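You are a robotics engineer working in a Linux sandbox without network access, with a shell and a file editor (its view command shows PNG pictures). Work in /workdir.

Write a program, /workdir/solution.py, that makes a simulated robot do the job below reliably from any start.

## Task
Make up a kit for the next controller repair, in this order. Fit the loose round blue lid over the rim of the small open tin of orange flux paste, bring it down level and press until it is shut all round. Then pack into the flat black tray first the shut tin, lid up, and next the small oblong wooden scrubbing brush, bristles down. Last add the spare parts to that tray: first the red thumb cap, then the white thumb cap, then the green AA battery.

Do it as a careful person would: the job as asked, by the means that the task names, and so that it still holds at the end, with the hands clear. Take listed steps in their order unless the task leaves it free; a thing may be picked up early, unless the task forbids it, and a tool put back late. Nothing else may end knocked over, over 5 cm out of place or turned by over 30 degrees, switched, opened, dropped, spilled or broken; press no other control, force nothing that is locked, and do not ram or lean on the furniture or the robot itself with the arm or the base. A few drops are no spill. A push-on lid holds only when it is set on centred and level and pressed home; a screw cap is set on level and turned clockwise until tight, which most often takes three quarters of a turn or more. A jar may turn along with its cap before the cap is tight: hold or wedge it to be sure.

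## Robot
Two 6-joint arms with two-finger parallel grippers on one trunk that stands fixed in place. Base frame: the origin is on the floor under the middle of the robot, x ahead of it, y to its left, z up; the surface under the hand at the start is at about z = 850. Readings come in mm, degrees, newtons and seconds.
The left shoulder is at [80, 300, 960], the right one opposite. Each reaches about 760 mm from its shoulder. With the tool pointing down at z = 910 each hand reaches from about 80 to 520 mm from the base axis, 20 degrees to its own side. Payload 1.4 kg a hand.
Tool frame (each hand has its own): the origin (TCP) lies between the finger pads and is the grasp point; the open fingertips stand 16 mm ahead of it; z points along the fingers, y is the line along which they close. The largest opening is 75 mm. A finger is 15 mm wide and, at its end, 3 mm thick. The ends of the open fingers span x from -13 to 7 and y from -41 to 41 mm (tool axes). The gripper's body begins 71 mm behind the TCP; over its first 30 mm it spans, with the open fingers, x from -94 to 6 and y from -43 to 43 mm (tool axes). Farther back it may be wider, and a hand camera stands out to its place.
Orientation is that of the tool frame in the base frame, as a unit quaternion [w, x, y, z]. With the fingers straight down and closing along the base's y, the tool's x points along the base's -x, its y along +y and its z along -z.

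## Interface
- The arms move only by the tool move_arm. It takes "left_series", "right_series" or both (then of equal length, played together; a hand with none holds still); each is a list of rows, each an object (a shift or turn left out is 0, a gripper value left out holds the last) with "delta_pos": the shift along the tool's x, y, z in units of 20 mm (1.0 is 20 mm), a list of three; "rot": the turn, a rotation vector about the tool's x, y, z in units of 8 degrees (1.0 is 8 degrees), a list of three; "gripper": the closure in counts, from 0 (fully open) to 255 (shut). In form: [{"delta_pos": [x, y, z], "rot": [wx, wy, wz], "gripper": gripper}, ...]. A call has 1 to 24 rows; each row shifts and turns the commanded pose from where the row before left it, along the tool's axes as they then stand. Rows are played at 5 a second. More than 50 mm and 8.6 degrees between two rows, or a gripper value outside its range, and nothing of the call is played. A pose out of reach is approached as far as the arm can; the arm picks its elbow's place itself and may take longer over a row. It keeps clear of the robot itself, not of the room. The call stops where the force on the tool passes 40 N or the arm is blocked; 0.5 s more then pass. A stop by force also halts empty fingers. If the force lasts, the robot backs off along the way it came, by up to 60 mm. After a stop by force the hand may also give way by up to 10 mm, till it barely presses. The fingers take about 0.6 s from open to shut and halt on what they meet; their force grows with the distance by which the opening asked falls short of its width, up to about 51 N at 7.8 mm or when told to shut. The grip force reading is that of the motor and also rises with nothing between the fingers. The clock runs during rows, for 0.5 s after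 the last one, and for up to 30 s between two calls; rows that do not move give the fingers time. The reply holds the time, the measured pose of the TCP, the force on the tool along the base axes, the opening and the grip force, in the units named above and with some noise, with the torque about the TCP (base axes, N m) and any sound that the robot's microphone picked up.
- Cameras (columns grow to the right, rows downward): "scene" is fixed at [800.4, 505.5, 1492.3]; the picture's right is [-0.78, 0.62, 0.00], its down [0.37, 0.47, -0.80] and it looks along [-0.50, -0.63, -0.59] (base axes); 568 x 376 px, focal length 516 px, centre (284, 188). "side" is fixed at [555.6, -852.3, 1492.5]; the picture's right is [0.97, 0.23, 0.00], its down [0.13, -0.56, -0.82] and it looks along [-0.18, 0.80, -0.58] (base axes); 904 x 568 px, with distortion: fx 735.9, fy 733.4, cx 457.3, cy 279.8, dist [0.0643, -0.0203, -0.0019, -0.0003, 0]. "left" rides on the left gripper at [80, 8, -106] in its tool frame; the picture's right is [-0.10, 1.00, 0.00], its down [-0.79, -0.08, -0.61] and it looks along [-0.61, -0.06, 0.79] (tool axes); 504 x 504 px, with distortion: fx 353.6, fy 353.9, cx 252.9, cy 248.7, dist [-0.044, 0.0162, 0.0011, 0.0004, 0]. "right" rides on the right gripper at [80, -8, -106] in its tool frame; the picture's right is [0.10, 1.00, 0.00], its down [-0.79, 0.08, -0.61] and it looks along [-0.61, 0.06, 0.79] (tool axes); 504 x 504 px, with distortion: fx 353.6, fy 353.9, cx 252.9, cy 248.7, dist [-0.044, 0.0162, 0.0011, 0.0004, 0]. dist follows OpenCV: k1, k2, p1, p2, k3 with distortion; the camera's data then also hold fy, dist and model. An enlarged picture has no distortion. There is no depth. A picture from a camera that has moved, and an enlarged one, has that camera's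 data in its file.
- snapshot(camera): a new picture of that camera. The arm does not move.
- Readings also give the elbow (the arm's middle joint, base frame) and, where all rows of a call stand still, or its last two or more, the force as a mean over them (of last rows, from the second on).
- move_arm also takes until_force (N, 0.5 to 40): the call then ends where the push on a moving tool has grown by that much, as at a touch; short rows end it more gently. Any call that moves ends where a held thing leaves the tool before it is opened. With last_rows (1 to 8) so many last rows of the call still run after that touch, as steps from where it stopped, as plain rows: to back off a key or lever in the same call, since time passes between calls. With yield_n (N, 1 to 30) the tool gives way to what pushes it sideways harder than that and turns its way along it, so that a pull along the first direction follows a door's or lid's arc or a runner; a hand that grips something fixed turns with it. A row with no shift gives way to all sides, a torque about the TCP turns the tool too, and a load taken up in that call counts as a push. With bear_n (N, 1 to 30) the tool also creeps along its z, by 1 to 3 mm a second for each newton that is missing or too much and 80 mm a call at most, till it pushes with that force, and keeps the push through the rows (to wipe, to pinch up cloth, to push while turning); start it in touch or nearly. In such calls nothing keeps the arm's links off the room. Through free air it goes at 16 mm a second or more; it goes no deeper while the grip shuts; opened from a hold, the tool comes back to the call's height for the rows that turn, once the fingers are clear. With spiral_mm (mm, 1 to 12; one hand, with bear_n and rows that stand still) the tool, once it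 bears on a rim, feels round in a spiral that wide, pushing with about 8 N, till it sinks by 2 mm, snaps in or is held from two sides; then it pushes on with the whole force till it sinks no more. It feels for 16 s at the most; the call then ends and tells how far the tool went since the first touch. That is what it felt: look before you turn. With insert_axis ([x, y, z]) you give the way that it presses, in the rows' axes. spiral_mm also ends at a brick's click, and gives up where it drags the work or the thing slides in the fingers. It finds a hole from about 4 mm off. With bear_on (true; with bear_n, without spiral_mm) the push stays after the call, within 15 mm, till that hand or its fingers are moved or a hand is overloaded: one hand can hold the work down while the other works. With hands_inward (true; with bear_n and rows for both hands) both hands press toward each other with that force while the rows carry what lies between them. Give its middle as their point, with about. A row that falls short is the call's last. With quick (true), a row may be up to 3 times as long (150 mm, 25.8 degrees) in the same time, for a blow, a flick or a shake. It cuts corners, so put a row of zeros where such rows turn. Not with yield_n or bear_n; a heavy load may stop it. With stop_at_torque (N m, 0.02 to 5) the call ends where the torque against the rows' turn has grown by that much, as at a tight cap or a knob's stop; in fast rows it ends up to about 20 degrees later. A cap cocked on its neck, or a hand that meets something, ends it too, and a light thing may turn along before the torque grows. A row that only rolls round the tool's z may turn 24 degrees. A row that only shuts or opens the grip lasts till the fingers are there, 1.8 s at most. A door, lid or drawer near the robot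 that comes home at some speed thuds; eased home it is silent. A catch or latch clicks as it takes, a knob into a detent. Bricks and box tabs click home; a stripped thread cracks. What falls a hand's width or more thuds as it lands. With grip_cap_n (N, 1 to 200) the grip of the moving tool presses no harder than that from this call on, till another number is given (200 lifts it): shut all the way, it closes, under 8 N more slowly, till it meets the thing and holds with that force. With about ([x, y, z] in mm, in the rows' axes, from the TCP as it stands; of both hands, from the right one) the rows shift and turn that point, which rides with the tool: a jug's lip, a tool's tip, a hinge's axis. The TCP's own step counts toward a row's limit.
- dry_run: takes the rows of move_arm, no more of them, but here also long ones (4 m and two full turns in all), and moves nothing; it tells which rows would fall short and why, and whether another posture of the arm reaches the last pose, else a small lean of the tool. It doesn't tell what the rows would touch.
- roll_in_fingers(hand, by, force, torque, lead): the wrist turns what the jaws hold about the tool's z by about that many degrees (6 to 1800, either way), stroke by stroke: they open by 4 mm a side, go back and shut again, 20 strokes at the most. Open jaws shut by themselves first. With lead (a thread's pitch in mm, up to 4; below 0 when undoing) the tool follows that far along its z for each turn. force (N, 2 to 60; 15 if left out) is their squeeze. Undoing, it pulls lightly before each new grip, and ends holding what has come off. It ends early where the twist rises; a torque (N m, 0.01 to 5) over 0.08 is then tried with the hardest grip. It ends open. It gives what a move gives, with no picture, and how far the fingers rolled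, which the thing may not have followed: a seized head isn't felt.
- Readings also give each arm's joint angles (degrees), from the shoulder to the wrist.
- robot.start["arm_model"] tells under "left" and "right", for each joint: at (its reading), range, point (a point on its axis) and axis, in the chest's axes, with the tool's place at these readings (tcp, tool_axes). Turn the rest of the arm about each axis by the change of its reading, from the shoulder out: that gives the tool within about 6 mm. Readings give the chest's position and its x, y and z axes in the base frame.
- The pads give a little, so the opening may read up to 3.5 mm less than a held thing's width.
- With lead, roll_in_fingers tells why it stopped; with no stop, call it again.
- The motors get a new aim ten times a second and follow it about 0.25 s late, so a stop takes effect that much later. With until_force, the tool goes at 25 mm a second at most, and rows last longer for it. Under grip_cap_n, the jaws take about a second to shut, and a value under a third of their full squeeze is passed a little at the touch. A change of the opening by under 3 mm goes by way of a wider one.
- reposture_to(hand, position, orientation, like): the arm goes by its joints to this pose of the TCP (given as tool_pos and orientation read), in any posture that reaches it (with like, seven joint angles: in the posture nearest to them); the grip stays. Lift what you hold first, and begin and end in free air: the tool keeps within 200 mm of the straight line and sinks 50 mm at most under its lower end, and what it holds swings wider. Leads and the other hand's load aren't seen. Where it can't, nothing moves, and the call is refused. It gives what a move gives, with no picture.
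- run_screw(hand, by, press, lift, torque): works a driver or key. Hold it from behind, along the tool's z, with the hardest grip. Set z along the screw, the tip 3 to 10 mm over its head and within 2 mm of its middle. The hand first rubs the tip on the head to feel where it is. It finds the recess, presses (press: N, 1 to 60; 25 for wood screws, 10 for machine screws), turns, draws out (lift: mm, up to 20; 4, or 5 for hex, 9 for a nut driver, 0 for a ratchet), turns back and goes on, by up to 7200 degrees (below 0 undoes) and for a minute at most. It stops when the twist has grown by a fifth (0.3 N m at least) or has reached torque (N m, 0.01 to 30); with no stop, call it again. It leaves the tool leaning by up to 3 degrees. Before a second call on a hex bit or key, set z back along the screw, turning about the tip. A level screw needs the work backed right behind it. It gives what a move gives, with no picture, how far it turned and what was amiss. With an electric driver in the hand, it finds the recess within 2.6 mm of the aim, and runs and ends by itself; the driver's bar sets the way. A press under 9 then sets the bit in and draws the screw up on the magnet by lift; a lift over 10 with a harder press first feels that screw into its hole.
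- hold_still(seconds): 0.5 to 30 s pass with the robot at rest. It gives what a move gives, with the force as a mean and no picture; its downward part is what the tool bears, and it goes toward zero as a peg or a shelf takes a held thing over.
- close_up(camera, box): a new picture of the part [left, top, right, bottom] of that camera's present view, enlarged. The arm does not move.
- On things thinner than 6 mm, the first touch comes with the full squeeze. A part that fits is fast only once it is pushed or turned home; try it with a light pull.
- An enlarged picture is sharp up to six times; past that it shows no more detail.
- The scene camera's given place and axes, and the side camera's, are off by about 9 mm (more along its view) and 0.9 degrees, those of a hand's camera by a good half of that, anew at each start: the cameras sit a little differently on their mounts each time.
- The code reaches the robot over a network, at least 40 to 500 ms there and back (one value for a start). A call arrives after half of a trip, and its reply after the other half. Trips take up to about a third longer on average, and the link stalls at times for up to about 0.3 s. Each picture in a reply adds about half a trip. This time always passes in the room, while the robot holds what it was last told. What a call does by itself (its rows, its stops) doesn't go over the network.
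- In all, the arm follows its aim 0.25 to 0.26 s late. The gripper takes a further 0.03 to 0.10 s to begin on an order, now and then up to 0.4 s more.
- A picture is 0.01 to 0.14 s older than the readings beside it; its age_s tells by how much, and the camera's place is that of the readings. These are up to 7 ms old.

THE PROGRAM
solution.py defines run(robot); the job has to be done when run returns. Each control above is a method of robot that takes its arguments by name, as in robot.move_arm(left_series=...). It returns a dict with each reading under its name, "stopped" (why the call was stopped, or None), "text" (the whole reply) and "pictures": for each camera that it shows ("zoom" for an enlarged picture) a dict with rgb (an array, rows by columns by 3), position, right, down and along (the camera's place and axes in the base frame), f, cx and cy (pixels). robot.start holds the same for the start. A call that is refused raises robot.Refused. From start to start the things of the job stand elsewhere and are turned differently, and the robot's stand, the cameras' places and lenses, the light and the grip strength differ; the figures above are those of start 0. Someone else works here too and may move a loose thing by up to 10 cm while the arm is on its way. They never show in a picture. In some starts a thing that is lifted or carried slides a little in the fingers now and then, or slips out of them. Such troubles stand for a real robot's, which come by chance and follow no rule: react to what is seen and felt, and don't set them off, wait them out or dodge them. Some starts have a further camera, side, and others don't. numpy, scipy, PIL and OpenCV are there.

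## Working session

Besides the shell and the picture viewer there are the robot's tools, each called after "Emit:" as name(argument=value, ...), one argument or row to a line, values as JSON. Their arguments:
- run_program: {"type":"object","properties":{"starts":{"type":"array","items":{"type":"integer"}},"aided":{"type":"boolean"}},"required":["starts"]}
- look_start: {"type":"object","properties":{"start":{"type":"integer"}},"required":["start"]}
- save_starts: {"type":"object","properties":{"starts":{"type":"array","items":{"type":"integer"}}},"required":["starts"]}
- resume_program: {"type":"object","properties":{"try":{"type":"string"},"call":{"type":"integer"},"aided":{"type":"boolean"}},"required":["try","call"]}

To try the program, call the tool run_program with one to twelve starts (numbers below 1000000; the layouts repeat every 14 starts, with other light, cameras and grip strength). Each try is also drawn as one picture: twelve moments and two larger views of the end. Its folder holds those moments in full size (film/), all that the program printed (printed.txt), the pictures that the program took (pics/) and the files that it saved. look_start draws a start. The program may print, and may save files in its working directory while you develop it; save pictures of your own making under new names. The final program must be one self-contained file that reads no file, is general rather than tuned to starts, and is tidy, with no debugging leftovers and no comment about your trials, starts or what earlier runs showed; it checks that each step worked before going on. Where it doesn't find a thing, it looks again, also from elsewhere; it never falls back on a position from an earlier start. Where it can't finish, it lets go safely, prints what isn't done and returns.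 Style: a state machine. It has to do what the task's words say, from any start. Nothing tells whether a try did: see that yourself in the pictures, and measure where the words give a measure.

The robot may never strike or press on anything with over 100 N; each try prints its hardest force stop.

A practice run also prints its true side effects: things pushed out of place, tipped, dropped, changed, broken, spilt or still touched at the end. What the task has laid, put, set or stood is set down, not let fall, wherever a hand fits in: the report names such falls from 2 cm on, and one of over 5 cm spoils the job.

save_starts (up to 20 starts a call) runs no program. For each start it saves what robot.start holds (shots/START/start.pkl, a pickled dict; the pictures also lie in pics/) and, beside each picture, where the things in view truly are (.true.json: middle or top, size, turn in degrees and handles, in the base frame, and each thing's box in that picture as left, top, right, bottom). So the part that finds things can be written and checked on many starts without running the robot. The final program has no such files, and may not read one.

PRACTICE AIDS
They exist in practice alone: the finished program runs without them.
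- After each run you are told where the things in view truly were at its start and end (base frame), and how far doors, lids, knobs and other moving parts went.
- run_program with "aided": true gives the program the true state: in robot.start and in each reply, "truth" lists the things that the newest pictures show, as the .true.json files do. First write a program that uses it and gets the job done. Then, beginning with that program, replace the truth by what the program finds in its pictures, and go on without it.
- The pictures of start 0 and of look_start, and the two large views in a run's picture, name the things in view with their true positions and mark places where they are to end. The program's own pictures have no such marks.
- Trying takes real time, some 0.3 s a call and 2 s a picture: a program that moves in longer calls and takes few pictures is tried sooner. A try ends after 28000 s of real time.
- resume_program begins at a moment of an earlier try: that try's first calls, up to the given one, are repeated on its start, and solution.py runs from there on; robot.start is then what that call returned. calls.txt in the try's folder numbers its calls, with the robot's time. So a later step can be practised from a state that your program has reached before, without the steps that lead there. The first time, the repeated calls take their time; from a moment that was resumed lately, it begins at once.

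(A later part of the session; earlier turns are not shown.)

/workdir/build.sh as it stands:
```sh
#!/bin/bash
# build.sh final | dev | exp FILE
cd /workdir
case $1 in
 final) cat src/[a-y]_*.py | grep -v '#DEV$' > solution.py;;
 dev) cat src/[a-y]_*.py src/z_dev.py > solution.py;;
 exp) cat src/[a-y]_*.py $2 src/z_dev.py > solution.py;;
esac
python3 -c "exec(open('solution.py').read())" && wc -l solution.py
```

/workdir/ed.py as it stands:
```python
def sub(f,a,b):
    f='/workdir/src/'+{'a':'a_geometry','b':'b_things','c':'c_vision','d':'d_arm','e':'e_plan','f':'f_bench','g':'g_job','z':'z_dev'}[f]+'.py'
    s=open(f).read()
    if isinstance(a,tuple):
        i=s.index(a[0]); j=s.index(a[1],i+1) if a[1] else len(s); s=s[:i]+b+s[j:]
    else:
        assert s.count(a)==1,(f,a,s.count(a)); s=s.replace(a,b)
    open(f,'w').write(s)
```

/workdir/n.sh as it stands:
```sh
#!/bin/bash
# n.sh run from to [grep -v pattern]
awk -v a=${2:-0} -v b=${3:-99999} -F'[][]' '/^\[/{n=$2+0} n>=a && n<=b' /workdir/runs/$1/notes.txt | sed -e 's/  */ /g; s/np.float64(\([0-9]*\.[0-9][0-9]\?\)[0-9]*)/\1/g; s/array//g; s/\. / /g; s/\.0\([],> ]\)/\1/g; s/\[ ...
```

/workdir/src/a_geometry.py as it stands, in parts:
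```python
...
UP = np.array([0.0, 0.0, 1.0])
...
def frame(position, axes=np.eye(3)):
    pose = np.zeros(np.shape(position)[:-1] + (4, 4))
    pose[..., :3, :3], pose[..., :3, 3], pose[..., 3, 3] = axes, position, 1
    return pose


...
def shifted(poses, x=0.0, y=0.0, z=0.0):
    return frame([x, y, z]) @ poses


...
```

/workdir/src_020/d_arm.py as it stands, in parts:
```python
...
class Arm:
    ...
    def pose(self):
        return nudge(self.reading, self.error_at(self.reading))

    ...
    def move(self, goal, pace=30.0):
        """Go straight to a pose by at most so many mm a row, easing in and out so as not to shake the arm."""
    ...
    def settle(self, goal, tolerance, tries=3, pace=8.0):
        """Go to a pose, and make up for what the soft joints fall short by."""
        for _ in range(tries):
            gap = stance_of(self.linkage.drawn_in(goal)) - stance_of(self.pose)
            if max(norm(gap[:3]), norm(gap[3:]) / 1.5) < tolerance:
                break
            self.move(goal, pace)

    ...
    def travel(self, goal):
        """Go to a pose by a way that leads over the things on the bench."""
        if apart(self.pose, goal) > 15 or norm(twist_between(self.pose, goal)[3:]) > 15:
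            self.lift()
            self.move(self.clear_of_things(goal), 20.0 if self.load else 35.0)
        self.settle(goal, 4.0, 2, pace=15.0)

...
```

Emit:
run_program(
  starts=[1,2,3,4],
  aided=true,
)

```text
start 1: the program ran to its end; ended at 108 s after 71 calls; force stops 0; side effects: none; picture: runs/023_start1/film.png
truly, at the start (base frame, mm): flux tin middle [519.0, -337.0, 859.0], turned -62.0 degrees; board tray top [620.0, -70.0, 852.0], turned -90.0 degrees; board brush middle [690.0, -353.0, 867.0], turned -41.0 degrees; spare thumb cap middle [512.0, 68.0, 859.0], turned -49.0 degrees; spare thumb cap middle [450.0, 26.0, 859.0], turned 134.0 degrees; aa battery middle [352.0, -54.0, 857.0], turned -126.0 degrees; repair ticket middle [637.0, 400.0, 850.0], turned -90.0 degrees; rubber stamp middle [665.0, 285.0, 889.0], turned -90.0 degrees; sponge middle [650.0, 120.0, 866.0]; ink pad middle [750.0, 395.0, 858.0], turned -90.0 degrees; worn joystick module middle [773.0, 222.0, 863.0], turned -90.0 degrees; scrap tray middle [770.0, 200.0, 867.0], turned -90.0 degrees; new joystick module middle [746.0, 110.0, 863.0], turned -90.0 degrees; flux tin lid middle [470.0, -210.0, 854.0], turned -90.0 degrees; new joystick module middle [746.0, 72.0, 863.0], turned -90.0 degrees; tweezers middle [691.0, -718.0, 853.0], turned -90.0 degrees
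truly, at the end (base frame, mm): flux tin middle [519.0, -337.0, 859.0], turned -62.0 degrees; board tray top [620.0, -70.0, 852.0], turned -90.0 degrees; board brush middle [738.0, -332.0, 867.0], turned -81.0 degrees; spare thumb cap middle [512.0, 68.0, 859.0], turned -49.0 degrees; spare thumb cap middle [450.0, 26.0, 859.0], turned 134.0 degrees; aa battery middle [352.0, -54.0, 857.0], turned -126.0 degrees; flux tin lid middle [470.0, -210.0, 854.0], turned -90.0 degrees; repair ticket middle [637.0, 400.0, 850.0], turned -90.0 degrees; insulating tape middle [470.0, -140.0, 859.0], turned -90.0 degrees; rubber stamp middle [665.0, 285.0, 889.0], turned -90.0 degrees
truly, parts that move: tweezers leg turns from 0 (shut) to 4 (open) degrees: -0 at the start, -0 to -0 on the way, -0 at the end; flux remover spray trigger turns from 0 (shut) to 20 (open) degrees: -0 at the start, -0 to -0 on the way, -0 at the end; battery charger right release latch turns from 0 (shut) to 12 (open) degrees: -0 at the start, -0 to -0 on the way, -0 at the end
CARRY: TEST DROP
APPROACH: the brush is out of reach
APPROACH: the brush is out of reach
APPROACH: the brush is out of reach
APPROACH: the brush is out of reach
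APPROACH: the brush is out of reach
APPROACH: the brush is out of reach
Not done: pack the brush
calls 71 pics 25 cpu 10

start 2: the program ran to its end; ended at 677 s after 335 calls; force stops 0; side effects: none; picture: runs/023_start2/film.png
truly, at the start (base frame, mm): flux tin middle [454.0, -277.0, 859.0], turned -33.0 degrees; board tray top [570.0, 30.0, 852.0], turned -90.0 degrees; board brush middle [555.0, -193.0, 867.0], turned 11.0 degrees; spare thumb cap middle [458.0, 177.0, 859.0], turned 23.0 degrees; spare thumb cap middle [309.0, 148.0, 859.0], turned -167.0 degrees; aa battery middle [359.0, 50.0, 857.0], turned 176.0 degrees; sponge middle [600.0, 220.0, 866.0]; rubber stamp middle [615.0, 385.0, 889.0], turned -90.0 degrees; repair ticket middle [587.0, 500.0, 850.0], turned -90.0 degrees; new joystick module middle [696.0, 210.0, 863.0], turned -90.0 degrees; tweezers middle [641.0, -618.0, 853.0], turned -90.0 degrees; scrap tray middle [720.0, 300.0, 867.0], turned -90.0 degrees; board tray middle [570.0, 30.0, 856.0], turned -90.0 degrees; new joystick module middle [696.0, 172.0, 863.0], turned -90.0 degrees; worn joystick module middle [723.0, 322.0, 863.0], turned -90.0 degrees; tweezers leg middle [646.0, -620.0, 853.0], turned to -0.0 degrees (shut 0.0, open 4.0)
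truly, at the end (base frame, mm): flux tin middle [454.0, -277.0, 859.0], turned -33.0 degrees; board tray top [570.0, 30.0, 852.0], turned -90.0 degrees; board brush middle [546.0, -434.0, 867.0], turned -74.0 degrees; spare thumb cap middle [458.0, 177.0, 859.0], turned 23.0 degrees; spare thumb cap middle [309.0, 148.0, 859.0], turned -167.0 degrees; aa battery middle [359.0, 50.0, 857.0], turned 176.0 degrees; repair ticket middle [587.0, 500.0, 850.0], turned -90.0 degrees; rubber stamp middle [615.0, 385.0, 889.0], turned -90.0 degrees; tweezers middle [641.0, -618.0, 853.0], turned -90.0 degrees; ink pad middle [700.0, 495.0, 858.0], turned -90.0 degrees; tweezers leg middle [646.0, -620.0, 853.0], turned to -0.0 degrees (shut 0.0, open 4.0); sponge middle [600.0, 220.0, 866.0]; pry tool middle [666.0, -605.0, 852.0], turned -94.0 degrees; flux tin lid middle [420.0, -110.0, 854.0], turned -90.0 degrees
truly, parts that move: tweezers leg turns from 0 (shut) to 4 (open) degrees: -0 at the start, -0 to -0 on the way, -0 at the end; flux remover spray trigger turns from 0 (shut) to 20 (open) degrees: -0 at the start, -0 to -0 on the way, -0 at the end; ultrasonic cleaner start button slides from 0 (shut) to 2 (open) mm: -0 at the start, -0 to -0 on the way, -0 at the end; long jaw clamp screw turns from 0 (shut) to 720 (open) degrees: 1.3 at the start, 1.3 to 1.3 on the way, 1.3 at the end; holder cradle turns from 0 (shut) to 40 (open) degrees: -0 at the start, -0 to -0 on the way, -0 at the end; long holder jaw slides from 0 (shut) to 8 (open) mm: 0 at the start, 0 to 0 on the way, 0 at the end
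CARRY: TEST DROP
CARRY: TEST DROP
CARRY: TEST DROP
CARRY: TEST DROP
CARRY: TEST DROP
APPROACH: the brush is out of reach
Not done: pack the brush
calls 335 pics 105 cpu 46

start 3: the program ran to its end; ended at 894 s after 426 calls; force stops 0; side effects: none; picture: runs/023_start3/film.png
truly, at the start (base frame, mm): flux tin middle [512.0, -178.0, 859.0], turned 131.0 degrees; board tray top [570.0, -20.0, 852.0], turned -90.0 degrees; board brush middle [510.0, -286.0, 867.0], turned 7.0 degrees; spare thumb cap middle [458.0, 118.0, 859.0], turned -40.0 degrees; spare thumb cap middle [368.0, 77.0, 859.0], turned 70.0 degrees; aa battery middle [371.0, 19.0, 857.0], turned -139.0 degrees; flux tin lid middle [420.0, -160.0, 854.0], turned -90.0 degrees; insulating tape middle [420.0, -90.0, 859.0], turned -90.0 degrees; rubber stamp middle [615.0, 335.0, 889.0], turned -90.0 degrees; sponge middle [600.0, 170.0, 866.0]; repair ticket middle [587.0, 450.0, 850.0], turned -90.0 degrees; ink pad middle [700.0, 445.0, 858.0], turned -90.0 degrees; scrap tray middle [720.0, 250.0, 867.0], turned -90.0 degrees; worn joystick module middle [723.0, 272.0, 863.0], turned -90.0 degrees; new joystick module middle [696.0, 160.0, 863.0], turned -90.0 degrees; worn joystick module middle [723.0, 233.0, 863.0], turned -50.0 degrees
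truly, at the end (base frame, mm): flux tin middle [512.0, -178.0, 859.0], turned 131.0 degrees; board tray top [570.0, -20.0, 852.0], turned -90.0 degrees; board brush middle [477.0, -407.0, 868.0], turned -84.0 degrees; spare thumb cap middle [458.0, 118.0, 859.0], turned -40.0 degrees; spare thumb cap middle [368.0, 77.0, 859.0], turned 70.0 degrees; aa battery middle [371.0, 19.0, 857.0], turned -139.0 degrees; repair ticket middle [587.0, 450.0, 850.0], turned -90.0 degrees; flux tin lid middle [420.0, -160.0, 854.0], turned -90.0 degrees; rubber stamp middle [615.0, 335.0, 889.0], turned -90.0 degrees; ink pad middle [700.0, 445.0, 858.0], turned -90.0 degrees; tweezers middle [641.0, -668.0, 853.0], turned -90.0 degrees; tweezers leg middle [646.0, -670.0, 853.0], turned to -0.0 degrees (shut 0.0, open 4.0); insulating tape middle [420.0, -90.0, 859.0], turned -90.0 degrees; pry tool middle [666.0, -655.0, 852.0], turned -94.0 degrees; sponge middle [600.0, 170.0, 866.0]
truly, parts that move: flux remover spray trigger turns from 0 (shut) to 20 (open) degrees: -0 at the start, -0 to -0 on the way, -0 at the end; tweezers leg turns from 0 (shut) to 4 (open) degrees: -0 at the start, -0 to -0 on the way, -0 at the end
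CARRY: TEST DROP
ROLL_BRUSH: the right arm was stopped: stopped in row 4 (right hand): the held thing left the tool; the commanded pose is now the measured one
Not done: pack the brush
calls 426 pics 89 cpu 43

start 4: the program ran to its end; ended at 915 s after 427 calls; force stops 0; side effects: none; picture: runs/023_start4/film.png
truly, at the start (base frame, mm): flux tin middle [477.0, -274.0, 859.0], turned 25.0 degrees; board tray top [620.0, -20.0, 852.0], turned -90.0 degrees; board brush middle [659.0, -245.0, 867.0], turned 143.0 degrees; spare thumb cap middle [494.0, 144.0, 859.0], turned -91.0 degrees; spare thumb cap middle [438.0, 111.0, 859.0], turned 124.0 degrees; aa battery middle [393.0, 39.0, 857.0], turned -154.0 degrees; rubber stamp middle [665.0, 335.0, 889.0], turned -90.0 degrees; sponge middle [650.0, 170.0, 866.0]; repair ticket middle [637.0, 450.0, 850.0], turned -90.0 degrees; ink pad middle [750.0, 445.0, 858.0], turned -90.0 degrees; new joystick module middle [746.0, 160.0, 863.0], turned -90.0 degrees; scrap tray middle [770.0, 250.0, 867.0], turned -90.0 degrees; worn joystick module middle [773.0, 272.0, 863.0], turned -90.0 degrees; worn joystick module middle [773.0, 233.0, 863.0], turned -50.0 degrees; board tray middle [620.0, -20.0, 856.0], turned -90.0 degrees; new joystick module middle [746.0, 122.0, 863.0], turned -90.0 degrees
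truly, at the end (base frame, mm): flux tin middle [477.0, -274.0, 859.0], turned 25.0 degrees; board tray top [620.0, -18.0, 852.0], turned -90.0 degrees; board brush middle [503.0, 346.0, 867.0], turned 129.0 degrees; spare thumb cap middle [494.0, 144.0, 859.0], turned -91.0 degrees; spare thumb cap middle [438.0, 111.0, 859.0], turned 124.0 degrees; aa battery middle [393.0, 39.0, 857.0], turned -154.0 degrees; repair ticket middle [637.0, 450.0, 850.0], turned -90.0 degrees; flux tin lid middle [470.0, -160.0, 854.0], turned -90.0 degrees; rubber stamp middle [665.0, 335.0, 889.0], turned -90.0 degrees; insulating tape middle [470.0, -90.0, 859.0], turned -90.0 degrees
truly, parts that move: tweezers leg turns from 0 (shut) to 4 (open) degrees: -0 at the start, -0 to -0 on the way, -0 at the end; flux remover spray trigger turns from 0 (shut) to 20 (open) degrees: -0 at the start, -0 to -0 on the way, -0 at the end; ultrasonic cleaner start button slides from 0 (shut) to 2 (open) mm: -0 at the start, -0 to -0 on the way, -0 at the end; bench scale tare button slides from 0 (shut) to 2 (open) mm: -0 at the start, -0 to -0 on the way, -0 at the end
CARRY: TEST DROP
CARRY: TEST DROP
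Not done: pack the brush
calls 427 pics 92 cpu 42
```

```bash
cd /workdir && for s in 2 3 4; do echo "--- $s"; W=150 ./n.sh 023_start$s 30 230 | grep "seen.*brush\|ROLLED\|SETBACK\|grip 0 25" | head -34; done
```

```text
--- 2
[37] SETBACK TEST DROP <brush@37 [560 -179 867] yaw -27 tilt 0 z [850 884]>
[44] seen brush [561.6 -173 0 -27] <brush@44 [560 -179 867] yaw -27 tilt 0 z [850 884]>
[47] seen brush [561.4 -170.1 0 -26.3] <brush@47 [560 -179 867] yaw -27 tilt 0 z [850 884]>
[54] grip 0 25 -> 35.60 [560.7 -169.1 20.9 -26.2 34.9 0]
[61] SETBACK TEST DROP <brush@61 [602 73 869] yaw 15 tilt 180 z [852 886]>
[66] seen TOPPLED brush [603.1 84.2 19.5] 15.39 [0 -0 -1.] <brush@66 [602 73 869] yaw 15 tilt 180 z [852 886]>
[73] seen TOPPLED brush [615.1 63.7 19.5] 19.43 [0 0 -1.] <brush@73 [602 73 869] yaw 15 tilt 180 z [852 886]>
[76] seen TOPPLED brush [619.9 66 19.5] 16.18 [0 -0 -1.] <brush@76 [602 73 869] yaw 15 tilt 180 z [852 886]>
[84] grip 0 25 -> 35.70 [616.9 67 24.4 11.1 44.2 0.5]
[93] ROLLED [455.9 320.4 35.1 93.5 -0.3 -74.3] <brush@93 [449 311 877] yaw 52 tilt 103 z [847 908]>
[102] seen TOPPLED brush [482.8 286.3 17.5] 46.63 [0 0 -1.] <brush@102 [471 288 867] yaw 47 tilt 180 z [850 884]>
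[105] seen TOPPLED brush [481.1 288.5 17.5] 48.45 [0 0 -1.] <brush@105 [471 288 867] yaw 47 tilt 180 z [850 884]>
[112] grip 0 25 -> 34.10 [479.6 288.9 28.7 48.7 29.9 0.2]
[121] ROLLED [482 320.5 37.4 92.3 0.5 -74.9] <brush@121 [492 309 875] yaw 65 tilt 103 z [848 902]>
[129] seen TOPPLED brush [494.3 308.5 17.5] 67.55 [0.9 -0.4 0] <brush@129 [484 309 868] yaw 67 tilt 90 z [850 886]>
[132] seen TOPPLED brush [488.8 309 17.5] 68.25 [0.9 -0.4 0] <brush@132 [484 309 868] yaw 67 tilt 90 z [850 886]>
[140] grip 0 25 -> 33.70 [488.1 308.7 26.9 68.3 29.9 0.2]
[148] ROLLED [481.5 319.2 37.6 92.4 0.2 -75.1] <brush@148 [492 314 875] yaw 64 tilt 15 z [848 902]>
[156] seen brush [478.2 318.6 0 65.9] <brush@156 [481 313 867] yaw 67 tilt 0 z [850 884]>
[159] seen brush [471.3 313.3 0 66.2] <brush@159 [481 313 867] yaw 67 tilt 0 z [850 884]>
[162] seen brush [471.6 312.6 0 66.2] <brush@162 [481 313 867] yaw 67 tilt 0 z [850 884]>
[167] grip 0 25 -> 35.60 [471.3 312.3 21.6 66.3 29.9 0]
[175] SETBACK TEST DROP <brush@175 [593 -125 867] yaw -24 tilt 0 z [850 884]>
[180] seen brush [581.5 -121.6 0 -24.7] <brush@180 [593 -125 867] yaw -24 tilt 0 z [850 884]>
[186] seen brush [592.7 -114.5 0 -23.4] <brush@186 [593 -125 867] yaw -24 tilt 0 z [850 884]>
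[189] seen brush [592.6 -114.5 0 -23.3] <brush@189 [593 -125 867] yaw -24 tilt 0 z [850 884]>
[194] grip 0 25 -> 35.40 [592.4 -115.1 21.5 -23.2 34.9 -0.1]
[202] SETBACK TEST DROP <brush@202 [564 -172 867] yaw -33 tilt 0 z [850 884]>
[208] seen brush [564.8 -162.8 0 -31.6] <brush@208 [564 -172 867] yaw -33 tilt 0 z [850 884]>
[211] seen brush [564.8 -162.1 0 -32.1] <brush@211 [564 -172 867] yaw -33 tilt 0 z [850 884]>
[218] grip 0 25 -> 35.40 [563.6 -164.1 21.5 -32.1 35 -0.4]
[229] SETBACK TEST DROP <brush@229 [579 -4 869] yaw 31 tilt 77 z [848 891]>
--- 3
[38] SETBACK TEST DROP <brush@38 [539 -263 868] yaw -35 tilt 90 z [850 886]>
[44] seen TOPPLED brush [542.2 -266.4 17.5] 143.84 [0.6 0.8 0] <brush@44 [539 -263 868] yaw -35 tilt 90 z [850 886]>
[47] seen TOPPLED brush [545.8 -268.2 17.5] 144.06 [0.6 0.8 -0] <brush@47 [539 -263 868] yaw -35 tilt 90 z [850 886]>
[56] grip 0 25 -> 33.40 [544.7 -267.4 27 -35.6 24.7 -0.2]
[67] ROLLED [480 -340.3 32.9 -96 -0.3 74] <brush@67 [483 -331 881] yaw -71 tilt 16 z [855 908]>
[76] seen TOPPLED brush [541.4 -314.9 17.5] 109.86 [0 0 -1.] <brush@76 [537 -312 867] yaw -70 tilt 180 z [850 884]>
[80] seen TOPPLED brush [541.7 -319.7 17.5] 109.89 [-0 0 -1.] <brush@80 [537 -312 867] yaw -70 tilt 180 z [850 884]>
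[88] grip 0 25 -> 27.40 [542.1 -319.9 27.7 -69.9 24.9 -0.2]
[97] ROLLED [480.9 -340.4 32.8 -94.9 1 74.1] <brush@97 [485 -330 881] yaw -72 tilt 105 z [855 908]>
[106] seen TOPPLED brush [477.3 -331.7 17.5] 104.05 [1 0.2 0] <brush@106 [474 -329 868] yaw -76 tilt 90 z [850 886]>
[109] seen TOPPLED brush [478.4 -337.7 17.5] 103.78 [1 0.2 -0] <brush@109 [474 -329 868] yaw -76 tilt 90 z [850 886]>
[116] grip 0 25 -> 33.40 [475.2 -337.3 24.8 -76.4 24.7 -0.6]
[125] ROLLED [479.7 -341.3 32.9 -95.5 0.1 74] <brush@125 [480 -331 883] yaw -72 tilt 15 z [857 909]>
[134] seen TOPPLED brush [534.6 -312.7 17.5] 107.72 [-1 -0.3 0] <brush@134 [533 -311 867] yaw -70 tilt 180 z [850 884]>
[138] seen TOPPLED brush [537.3 -317.4 17.5] 109.02 [-0 0 -1.] <brush@138 [533 -311 867] yaw -70 tilt 180 z [850 884]>
[146] grip 0 25 -> 27.70 [537.3 -316.4 29.8 -70.9 25.1 0]
[156] ROLLED [479.7 -340 33 84.6 -0 -74] <brush@156 [485 -345 881] yaw 61 tilt 104 z [854 908]>
[166] seen TOPPLED brush [482.3 -346.6 17.5] 64.63 [0.9 -0.4 0] <brush@166 [479 -342 868] yaw 64 tilt 90 z [850 886]>
[169] seen TOPPLED brush [480.4 -345.7 17.5] 64.10 [0.9 -0.4 0] <brush@169 [479 -342 868] yaw 64 tilt 90 z [850 886]>
[176] grip 0 25 -> 33.80 [479.4 -344.2 28.4 63.9 25.1 0.3]
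[182] ROLLED [479.4 -339.8 32.7 84.9 -0.5 -74.1] <brush@182 [485 -342 882] yaw 60 tilt 14 z [856 908]>
[192] seen TOPPLED brush [543.3 -380.3 17.5] 64.02 [-0 0 -1.] <brush@192 [540 -375 867] yaw 64 tilt 180 z [850 884]>
[195] seen TOPPLED brush [542.3 -379.4 17.5] 63.55 [0 0 -1.] <brush@195 [540 -375 867] yaw 64 tilt 180 z [850 884]>
[201] grip 0 25 -> 27.20 [542.4 -379 29.8 58.6 24.9 -0]
[210] ROLLED [479.8 -380.3 34.1 -101.3 -0.4 74.3] <brush@210 [488 -373 882] yaw -76 tilt 104 z [854 909]>
[219] seen TOPPLED brush [481.4 -375.7 17.5] 101.92 [1 0.2 0] <brush@219 [478 -372 868] yaw -78 tilt 90 z [850 886]>
[223] seen TOPPLED brush [480.9 -377.5 17.5] 101.14 [1 0.2 0] <brush@223 [478 -372 868] yaw -78 tilt 90 z [850 886]>
[228] grip 0 25 -> 33.20 [480.8 -376.6 27.4 -78.8 25 -0.3]
--- 4
[31] grip 0 25 -> 35.50 [664.4 -246.5 22.2 -31.5 45 -0.4]
[40] SETBACK TEST DROP <brush@40 [651 -224 867] yaw -179 tilt 0 z [850 884]>
[46] seen brush [655.7 -223.8 0 -178.8] <brush@46 [651 -224 867] yaw -179 tilt 0 z [850 884]>
[49] seen brush [656.9 -223.3 0 -179] <brush@49 [651 -224 867] yaw -179 tilt 0 z [850 884]>
[56] grip 0 25 -> 35.50 [656.6 -222.6 23 1.2 39.9 -0.1]
[66] SETBACK TEST DROP <brush@66 [592 49 873] yaw -180 tilt 161 z [852 895]>
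[72] seen brush [597.3 48.3 -2.4 179.2] ASKEW 12 <brush@72 [592 49 873] yaw -180 tilt 161 z [852 895]>
[77] seen TOPPLED brush [602.1 48.6 19.5] 5.08 [-0 0 -1.] <brush@77 [592 49 873] yaw -180 tilt 161 z [852 895]>
[80] seen TOPPLED brush [599.7 52.7 19.5] -1.43 [-0 0 -1.] <brush@80 [592 49 873] yaw -180 tilt 161 z [852 895]>
[84] seen TOPPLED brush [600.3 55.9 19.5] 0.20 [-0 0 -1.] <brush@84 [592 49 873] yaw -180 tilt 161 z [852 895]>
[91] grip 0 25 -> 28.50 [604.2 54.6 39.3 0.2 41.2 -0.3]
[100] ROLLED [455.6 260.3 33.9 -96.2 -0.5 74.1] <brush@100 [459 275 897] yaw 126 tilt 85 z [870 924]>
[108] seen TOPPLED brush [477 291.8 17.5] 128.05 [-0 0 -1.] <brush@108 [484 291 867] yaw 126 tilt 180 z [850 884]>
[111] seen TOPPLED brush [477.7 292.4 17.5] 128.12 [-0 0 -1.] <brush@111 [484 291 867] yaw 126 tilt 180 z [850 884]>
[116] grip 0 25 -> 27.60 [477.1 292.3 25.3 -51.8 40 -0.2]
[122] ROLLED [480 300.4 32.9 -89.9 0.3 74.1] <brush@122 [487 303 891] yaw 130 tilt 102 z [863 920]>
[131] seen TOPPLED brush [494 336.4 17.5] 135.37 [-0 -0 -1.] <brush@131 [502 337 867] yaw 134 tilt 180 z [850 884]>
[134] seen TOPPLED brush [494.8 338.6 17.5] 135.44 [-0 0 -1.] <brush@134 [502 337 867] yaw 134 tilt 180 z [850 884]>
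[141] grip 0 25 -> 27.10 [496.2 338.7 31.9 -44.4 40.3 0.3]
[152] ROLLED [479.6 320 33 92.9 -0 -74.1] <brush@152 [493 312 890] yaw -128 tilt 99 z [863 917]>
[161] seen TOPPLED brush [502.6 290.2 17.5] 58.82 [-0 -0 -1.] <brush@161 [512 291 867] yaw -125 tilt 180 z [850 884]>
[164] seen TOPPLED brush [508.6 289.7 17.5] 56.09 [-0 -0 -1.] <brush@164 [512 291 867] yaw -125 tilt 180 z [850 884]>
[171] grip 0 25 -> 27.00 [509.7 288.8 31 55.9 40.1 -0.3]
[181] ROLLED [480.2 299.6 32.3 -89.8 0.6 73.9] <brush@181 [491 306 890] yaw 130 tilt 98 z [862 918]>
[190] seen TOPPLED brush [501.3 327.5 17.5] 130.39 [-0 -0 -1.] <brush@190 [509 328 867] yaw 129 tilt 180 z [850 884]>
[193] seen TOPPLED brush [502.9 329.1 17.5] 130.27 [-0 0 -1.] <brush@193 [509 328 867] yaw 129 tilt 180 z [850 884]>
[197] grip 0 25 -> 27.00 [501.8 328.8 26.9 -49.7 40.2 -0.5]
[206] ROLLED [479.7 319.8 31.6 -87.4 -0.1 73.9] <brush@206 [492 324 889] yaw 131 tilt 101 z [861 917]>
[215] seen TOPPLED brush [504.7 341.3 17.5] 124.67 [-0 0 -1.] <brush@215 [513 342 867] yaw 124 tilt 180 z [850 884]>
[218] seen TOPPLED brush [507 341.6 17.5] 125.74 [-0 0 -1.] <brush@218 [513 342 867] yaw 124 tilt 180 z [850 884]>
[223] grip 0 25 -> 27.20 [507 341.4 26.9 -54 40.1 -0.2]
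[230] ROLLED [479.6 340.6 32.8 -84.8 -0.3 73.9] <brush@230 [486 346 891] yaw 135 tilt 102 z [863 919]>
```

View /workdir/runs/023_start3/film.png

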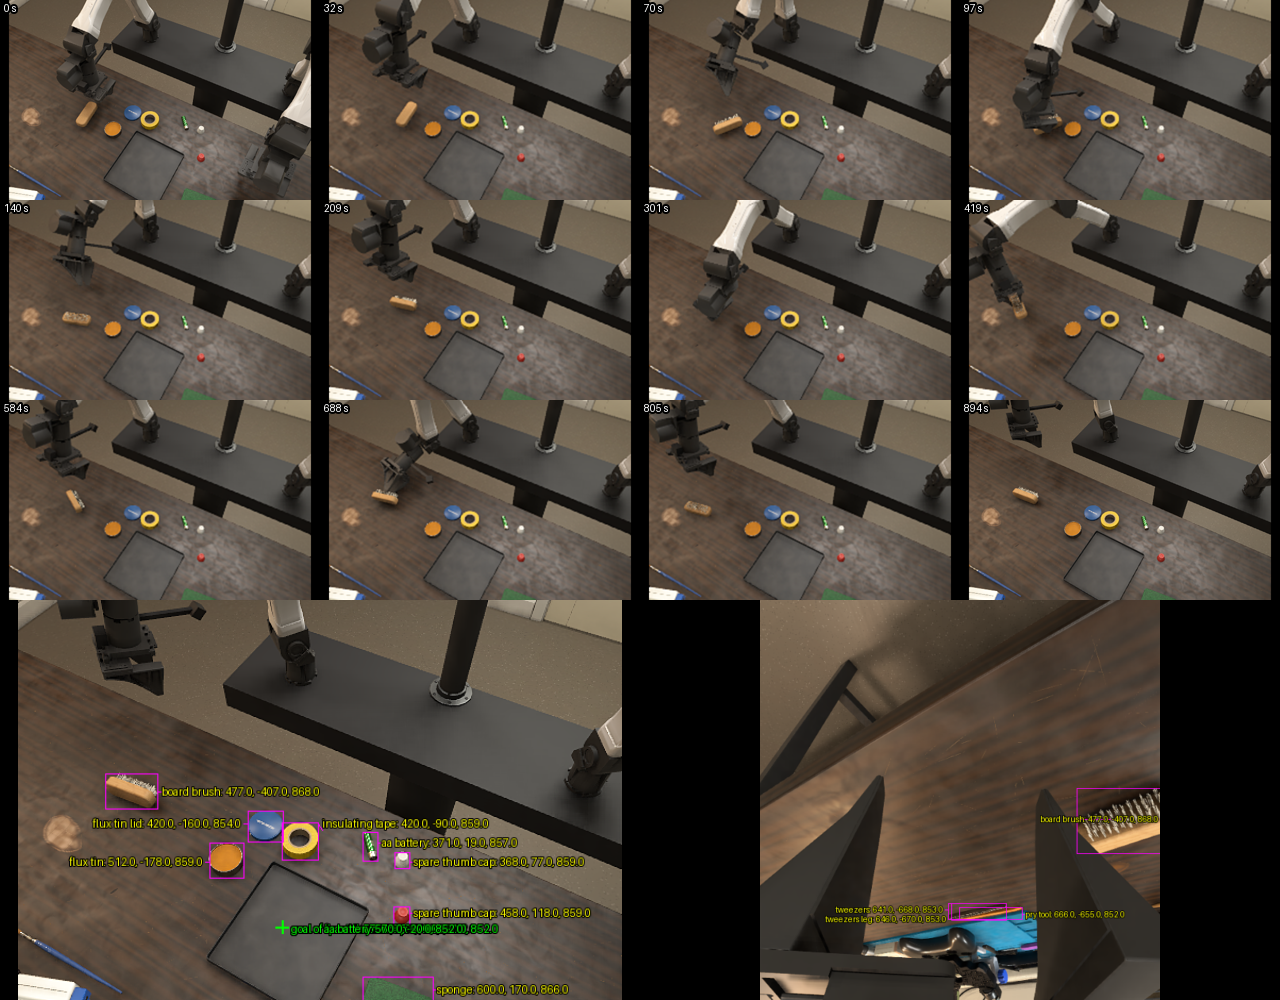

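```bash
cd /workdir && W=150 ./n.sh 023_start2 229 340 | grep "seen.*brush\|ROLLED\|SETBACK\|grip 0 25\|NOT\|failed" | head -34; python3 - <<'E'
from ed import sub
sub('g','''        arm.travel(shifted(hand, z=35))
        arm.settle(shifted(hand, z=10), 2.0)
        arm.settle(hand, 1.5, pace=3.0)
''','''        arm.travel(shifted(hand, z=40))
        arm.settle(shifted(hand, z=15), 2.0)
        arm.move(shifted(hand, z=-12), pace=3.0)   # the soft wrist turns this into a light touch
''')
sub('e','0 * roll + 33','0 * roll + 28')
sub('g','arm.move(arm.pose @ frame(-retreat * UP), pace=4.0)','arm.move(shifted(arm.pose, *-retreat * arm.pose[:2, 2]), pace=4.0)')
E
./build.sh exp x6.py
```

```text
[229] SETBACK TEST DROP <brush@229 [579 -4 869] yaw 31 tilt 77 z [848 891]>
[235] seen TOPPLED brush [593 9.8 19.5] 32.18 [-0.5 0.8 0] <brush@235 [579 -4 869] yaw 31 tilt 77 z [848 891]>
[238] seen TOPPLED brush [588 9.3 19.5] 28.41 [-0.5 0.9 0] <brush@238 [579 -4 869] yaw 31 tilt 77 z [848 891]>
[245] grip 0 25 -> 35.40 [589.5 9.4 29.8 28.3 40.1 -0]
[255] ROLLED [480.5 -460.1 32.3 -111.1 -0.2 74] <brush@255 [483 -456 882] yaw -73 tilt 12 z [855 909]>
[264] seen TOPPLED brush [549 -427 17.5] 107.48 [-0 -0 -1.] <brush@264 [546 -434 867] yaw -74 tilt 180 z [850 884]>
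[267] seen TOPPLED brush [544.2 -428.9 17.5] 97.46 [-0 -0 -1.] <brush@267 [546 -434 867] yaw -74 tilt 180 z [850 884]>
[270] seen TOPPLED brush [563.6 -432.5 17.5] 134.19 [0 0 -1.] <brush@270 [546 -434 867] yaw -74 tilt 180 z [850 884]>
[273] seen TOPPLED brush [549.5 -430.8 17.5] 106.34 [-0 -0 -1.] <brush@273 [546 -434 867] yaw -74 tilt 180 z [850 884]>
[276] seen TOPPLED brush [546.4 -431.9 17.5] 98.62 [-0 0 -1.] <brush@276 [546 -434 867] yaw -74 tilt 180 z [850 884]>
[278] seen TOPPLED brush [605.5 -606 17.5] 88.62 [-1 0 -0.] <brush@278 [546 -434 867] yaw -74 tilt 180 z [850 884]>
[282] seen TOPPLED brush [598.6 -676.9 17.5] 61.51 [-0.9 0.5 0] <brush@282 [546 -434 867] yaw -74 tilt 180 z [850 884]>
[282] SETBACK the brush is out of reach <brush@282 [546 -434 867] yaw -74 tilt 180 z [850 884]>
[287] examine failed brush [598.6 -676.9 6.5 -118.5] <brush@287 [546 -434 867] yaw -74 tilt 180 z [850 884]>
[287] NOT SEEN brush <brush@287 [546 -434 867] yaw -74 tilt 180 z [850 884]>
[293] examine failed brush [598.6 -676.9 6.5 -118.5] <brush@293 [546 -434 867] yaw -74 tilt 180 z [850 884]>
[294] seen TOPPLED brush [549.6 -426.6 17.5] 106.75 [-0 -0 -1.] <brush@294 [546 -434 867] yaw -74 tilt 180 z [850 884]>
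[297] seen TOPPLED brush [545 -428.8 17.5] 99.63 [-0 0 -1.] <brush@297 [546 -434 867] yaw -74 tilt 180 z [850 884]>
[300] seen TOPPLED brush [550.3 -433.9 17.5] 105.68 [-0 0 -1.] <brush@300 [546 -434 867] yaw -74 tilt 180 z [850 884]>
[303] seen TOPPLED brush [581.2 -524.4 17.5] 67.43 [0 0 -1.] <brush@303 [546 -434 867] yaw -74 tilt 180 z [850 884]>
[306] examine failed brush [580.5 -500.3 29.6 92.8] <brush@306 [546 -434 867] yaw -74 tilt 180 z [850 884]>
[306] NOT SEEN brush <brush@306 [546 -434 867] yaw -74 tilt 180 z [850 884]>
[311] seen TOPPLED brush [551.3 -428.8 17.5] 101.51 [-0 -0 -1.] <brush@311 [546 -434 867] yaw -74 tilt 180 z [850 884]>
[314] seen TOPPLED brush [557 -429.9 17.5] 121.04 [-0 0 -1.] <brush@314 [546 -434 867] yaw -74 tilt 180 z [850 884]>
[318] seen TOPPLED brush [575 -560.5 17.5] 99.00 [-0 0 -1.] <brush@318 [546 -434 867] yaw -74 tilt 180 z [850 884]>
[322] examine failed brush [587.2 -551.5 11.1 116.1] <brush@322 [546 -434 867] yaw -74 tilt 180 z [850 884]>
[322] NOT SEEN brush <brush@322 [546 -434 867] yaw -74 tilt 180 z [850 884]>
[326] examine failed brush [575 -560.5 6.5 -81] <brush@326 [546 -434 867] yaw -74 tilt 180 z [850 884]>
[327] seen TOPPLED brush [546.7 -430.2 17.5] 109.71 [-0 -0 -1.] <brush@327 [546 -434 867] yaw -74 tilt 180 z [850 884]>
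[330] seen TOPPLED brush [543.3 -430.4 17.5] 90.29 [-0 0 -1.] <brush@330 [546 -434 867] yaw -74 tilt 180 z [850 884]>
1587 solution.py
```

Emit:
run_program(
  starts=[2,3,4,5],
  aided=true,
)

```text
start 2: the program ran to its end; ended at 886 s after 415 calls; force stops 0; side effects: none; picture: runs/024_start2/film.png
truly, at the start (base frame, mm): flux tin middle [454.0, -277.0, 859.0], turned -33.0 degrees; board tray top [570.0, 30.0, 852.0], turned -90.0 degrees; board brush middle [555.0, -193.0, 867.0], turned 11.0 degrees; spare thumb cap middle [458.0, 177.0, 859.0], turned 23.0 degrees; spare thumb cap middle [309.0, 148.0, 859.0], turned -167.0 degrees; aa battery middle [359.0, 50.0, 857.0], turned 176.0 degrees; sponge middle [600.0, 220.0, 866.0]; rubber stamp middle [615.0, 385.0, 889.0], turned -90.0 degrees; repair ticket middle [587.0, 500.0, 850.0], turned -90.0 degrees; new joystick module middle [696.0, 210.0, 863.0], turned -90.0 degrees; tweezers middle [641.0, -618.0, 853.0], turned -90.0 degrees; scrap tray middle [720.0, 300.0, 867.0], turned -90.0 degrees; board tray middle [570.0, 30.0, 856.0], turned -90.0 degrees; new joystick module middle [696.0, 172.0, 863.0], turned -90.0 degrees; worn joystick module middle [723.0, 322.0, 863.0], turned -90.0 degrees; tweezers leg middle [646.0, -620.0, 853.0], turned to -0.0 degrees (shut 0.0, open 4.0)
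truly, at the end (base frame, mm): flux tin middle [454.0, -277.0, 859.0], turned -33.0 degrees; board tray top [567.0, 76.0, 852.0], turned -91.0 degrees; board brush middle [485.0, -505.0, 868.0], turned -82.0 degrees; spare thumb cap middle [458.0, 177.0, 859.0], turned 23.0 degrees; spare thumb cap middle [309.0, 148.0, 859.0], turned -167.0 degrees; aa battery middle [359.0, 50.0, 857.0], turned 176.0 degrees; repair ticket middle [587.0, 500.0, 850.0], turned -90.0 degrees; rubber stamp middle [615.0, 385.0, 889.0], turned -90.0 degrees; tweezers middle [641.0, -618.0, 853.0], turned -90.0 degrees; tweezers leg middle [646.0, -620.0, 853.0], turned to -0.0 degrees (shut 0.0, open 4.0); ink pad middle [700.0, 495.0, 858.0], turned -90.0 degrees; pry tool middle [666.0, -605.0, 852.0], turned -94.0 degrees; sponge middle [600.0, 220.0, 866.0]; flux tin lid middle [420.0, -110.0, 854.0], turned -90.0 degrees
truly, parts that move: tweezers leg turns from 0 (shut) to 4 (open) degrees: -0 at the start, -0 to -0 on the way, -0 at the end; flux remover spray trigger turns from 0 (shut) to 20 (open) degrees: -0 at the start, -0 to -0 on the way, -0 at the end; ultrasonic cleaner start button slides from 0 (shut) to 2 (open) mm: -0 at the start, -0 to -0 on the way, -0 at the end; long jaw clamp screw turns from 0 (shut) to 720 (open) degrees: 1.3 at the start, 1.3 to 1.3 on the way, 1.3 at the end; long holder jaw slides from 0 (shut) to 8 (open) mm: 0 at the start, 0 to 0 on the way, 0 at the end; holder cradle turns from 0 (shut) to 40 (open) degrees: -0 at the start, -0 to -0 on the way, -0 at the end
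CARRY: TEST DROP
CARRY: TEST DROP
CARRY: TEST DROP
CARRY: TEST DROP
CARRY: TEST DROP
ROLL_BRUSH: the right arm was stopped: stopped in row 5 (right hand): the held thing left the tool; the commanded pose is now the measured one
Not done: pack the brush
calls 415 pics 111 cpu 57

start 3: the program ran to its end; ended at 759 s after 346 calls; force stops 0; side effects: none; picture: runs/024_start3/film.png
truly, at the start (base frame, mm): flux tin middle [512.0, -178.0, 859.0], turned 131.0 degrees; board tray top [570.0, -20.0, 852.0], turned -90.0 degrees; board brush middle [510.0, -286.0, 867.0], turned 7.0 degrees; spare thumb cap middle [458.0, 118.0, 859.0], turned -40.0 degrees; spare thumb cap middle [368.0, 77.0, 859.0], turned 70.0 degrees; aa battery middle [371.0, 19.0, 857.0], turned -139.0 degrees; flux tin lid middle [420.0, -160.0, 854.0], turned -90.0 degrees; insulating tape middle [420.0, -90.0, 859.0], turned -90.0 degrees; rubber stamp middle [615.0, 335.0, 889.0], turned -90.0 degrees; sponge middle [600.0, 170.0, 866.0]; repair ticket middle [587.0, 450.0, 850.0], turned -90.0 degrees; ink pad middle [700.0, 445.0, 858.0], turned -90.0 degrees; scrap tray middle [720.0, 250.0, 867.0], turned -90.0 degrees; worn joystick module middle [723.0, 272.0, 863.0], turned -90.0 degrees; new joystick module middle [696.0, 160.0, 863.0], turned -90.0 degrees; worn joystick module middle [723.0, 233.0, 863.0], turned -50.0 degrees
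truly, at the end (base frame, mm): flux tin middle [512.0, -176.0, 859.0], turned 131.0 degrees; board tray top [570.0, -20.0, 852.0], turned -90.0 degrees; board brush middle [554.0, -420.0, 867.0], turned -82.0 degrees; spare thumb cap middle [458.0, 118.0, 859.0], turned -40.0 degrees; spare thumb cap middle [368.0, 77.0, 859.0], turned 70.0 degrees; aa battery middle [371.0, 19.0, 857.0], turned -139.0 degrees; repair ticket middle [587.0, 450.0, 850.0], turned -90.0 degrees; flux tin lid middle [420.0, -160.0, 854.0], turned -90.0 degrees; rubber stamp middle [615.0, 335.0, 889.0], turned -90.0 degrees; ink pad middle [700.0, 445.0, 858.0], turned -90.0 degrees; tweezers middle [641.0, -668.0, 853.0], turned -90.0 degrees; tweezers leg middle [646.0, -670.0, 853.0], turned to -0.0 degrees (shut 0.0, open 4.0); insulating tape middle [420.0, -90.0, 859.0], turned -90.0 degrees; pry tool middle [666.0, -655.0, 852.0], turned -94.0 degrees; sponge middle [600.0, 170.0, 866.0]
truly, parts that move: flux remover spray trigger turns from 0 (shut) to 20 (open) degrees: -0 at the start, -0 to -0 on the way, -0 at the end; tweezers leg turns from 0 (shut) to 4 (open) degrees: -0 at the start, -0 to -0 on the way, -0 at the end
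CARRY: TEST DROP
ROLL_BRUSH: the right arm was stopped: stopped in row 7 (right hand): the held thing left the tool; the commanded pose is now the measured one
Not done: pack the brush
calls 346 pics 80 cpu 46

start 4: the program ran to its end; ended at 719 s after 348 calls; force stops 0; side effects: none; picture: runs/024_start4/film.png
truly, at the start (base frame, mm): flux tin middle [477.0, -274.0, 859.0], turned 25.0 degrees; board tray top [620.0, -20.0, 852.0], turned -90.0 degrees; board brush middle [659.0, -245.0, 867.0], turned 143.0 degrees; spare thumb cap middle [494.0, 144.0, 859.0], turned -91.0 degrees; spare thumb cap middle [438.0, 111.0, 859.0], turned 124.0 degrees; aa battery middle [393.0, 39.0, 857.0], turned -154.0 degrees; rubber stamp middle [665.0, 335.0, 889.0], turned -90.0 degrees; sponge middle [650.0, 170.0, 866.0]; repair ticket middle [637.0, 450.0, 850.0], turned -90.0 degrees; ink pad middle [750.0, 445.0, 858.0], turned -90.0 degrees; new joystick module middle [746.0, 160.0, 863.0], turned -90.0 degrees; scrap tray middle [770.0, 250.0, 867.0], turned -90.0 degrees; worn joystick module middle [773.0, 272.0, 863.0], turned -90.0 degrees; worn joystick module middle [773.0, 233.0, 863.0], turned -50.0 degrees; board tray middle [620.0, -20.0, 856.0], turned -90.0 degrees; new joystick module middle [746.0, 122.0, 863.0], turned -90.0 degrees
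truly, at the end (base frame, mm): flux tin middle [477.0, -274.0, 859.0], turned 25.0 degrees; board tray top [620.0, -21.0, 852.0], turned -90.0 degrees; board brush middle [479.0, -494.0, 868.0], turned 97.0 degrees; spare thumb cap middle [494.0, 144.0, 859.0], turned -91.0 degrees; spare thumb cap middle [438.0, 111.0, 859.0], turned 124.0 degrees; aa battery middle [393.0, 39.0, 857.0], turned -154.0 degrees; repair ticket middle [637.0, 450.0, 850.0], turned -90.0 degrees; flux tin lid middle [470.0, -160.0, 854.0], turned -90.0 degrees; rubber stamp middle [665.0, 335.0, 889.0], turned -90.0 degrees; insulating tape middle [470.0, -90.0, 859.0], turned -90.0 degrees
truly, parts that move: tweezers leg turns from 0 (shut) to 4 (open) degrees: -0 at the start, -0 to -0 on the way, -0 at the end; flux remover spray trigger turns from 0 (shut) to 20 (open) degrees: -0 at the start, -0 to -0 on the way, -0 at the end; ultrasonic cleaner start button slides from 0 (shut) to 2 (open) mm: -0 at the start, -0 to -0 on the way, -0 at the end; long jaw clamp screw turns from 0 (shut) to 720 (open) degrees: 1.3 at the start, 1.3 to 1.3 on the way, 1.3 at the end
CARRY: TEST DROP
CARRY: TEST DROP
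ROLL_BRUSH: the right arm was stopped: stopped in row 4 (right hand): the held thing left the tool; the commanded pose is now the measured one
Not done: pack the brush
calls 348 pics 80 cpu 43

start 5: the program ran to its end; ended at 816 s after 412 calls; force stops 0; side effects: none; picture: runs/024_start5/film.png
truly, at the start (base frame, mm): flux tin middle [541.0, -320.0, 859.0], turned 152.0 degrees; board tray top [610.0, -3.0, 852.0], turned 2.0 degrees; board brush middle [697.0, -262.0, 867.0], turned 19.0 degrees; spare thumb cap middle [562.0, 125.0, 859.0], turned -149.0 degrees; spare thumb cap middle [450.0, 86.0, 859.0], turned -87.0 degrees; aa battery middle [474.0, -3.0, 857.0], turned 144.0 degrees; rubber stamp middle [665.0, 335.0, 889.0], turned -90.0 degrees; sponge middle [650.0, 170.0, 866.0]; repair ticket middle [637.0, 450.0, 850.0], turned -90.0 degrees; ink pad middle [750.0, 445.0, 858.0], turned -90.0 degrees; board tray middle [610.0, -3.0, 856.0], turned 2.0 degrees; new joystick module middle [746.0, 160.0, 863.0], turned -90.0 degrees; scrap tray middle [770.0, 250.0, 867.0], turned -90.0 degrees; new joystick module middle [746.0, 122.0, 863.0], turned -90.0 degrees; insulating tape middle [470.0, -90.0, 859.0], turned -90.0 degrees; tweezers middle [691.0, -668.0, 853.0], turned -90.0 degrees
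truly, at the end (base frame, mm): flux tin middle [541.0, -320.0, 859.0], turned 152.0 degrees; board tray top [610.0, -4.0, 852.0], turned 2.0 degrees; board brush middle [485.0, 258.0, 868.0], turned -66.0 degrees; spare thumb cap middle [562.0, 125.0, 859.0], turned -149.0 degrees; spare thumb cap middle [450.0, 86.0, 859.0], turned -87.0 degrees; aa battery middle [474.0, -3.0, 857.0], turned 144.0 degrees; repair ticket middle [637.0, 450.0, 850.0], turned -90.0 degrees; flux tin lid middle [470.0, -160.0, 854.0], turned -90.0 degrees; rubber stamp middle [665.0, 335.0, 889.0], turned -90.0 degrees; insulating tape middle [470.0, -90.0, 859.0], turned -90.0 degrees; tweezers middle [691.0, -668.0, 853.0], turned -90.0 degrees; tweezers leg middle [696.0, -670.0, 853.0], turned to -0.0 degrees (shut 0.0, open 4.0); ink pad middle [750.0, 445.0, 858.0], turned -90.0 degrees
truly, parts that move: tweezers leg turns from 0 (shut) to 4 (open) degrees: -0 at the start, -0 to -0 on the way, -0 at the end; flux remover spray trigger turns from 0 (shut) to 20 (open) degrees: -0 at the start, -0 to -0 on the way, -0 at the end; ultrasonic cleaner start button slides from 0 (shut) to 2 (open) mm: -0 at the start, -0 to -0 on the way, -0 at the end; battery charger right release latch turns from 0 (shut) to 12 (open) degrees: -0 at the start, -0 to -0 on the way, -0 at the end
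CARRY: TEST DROP
CARRY: TEST DROP
CARRY: TEST DROP
CARRY: TEST DROP
Not done: pack the brush
calls 412 pics 94 cpu 51
```

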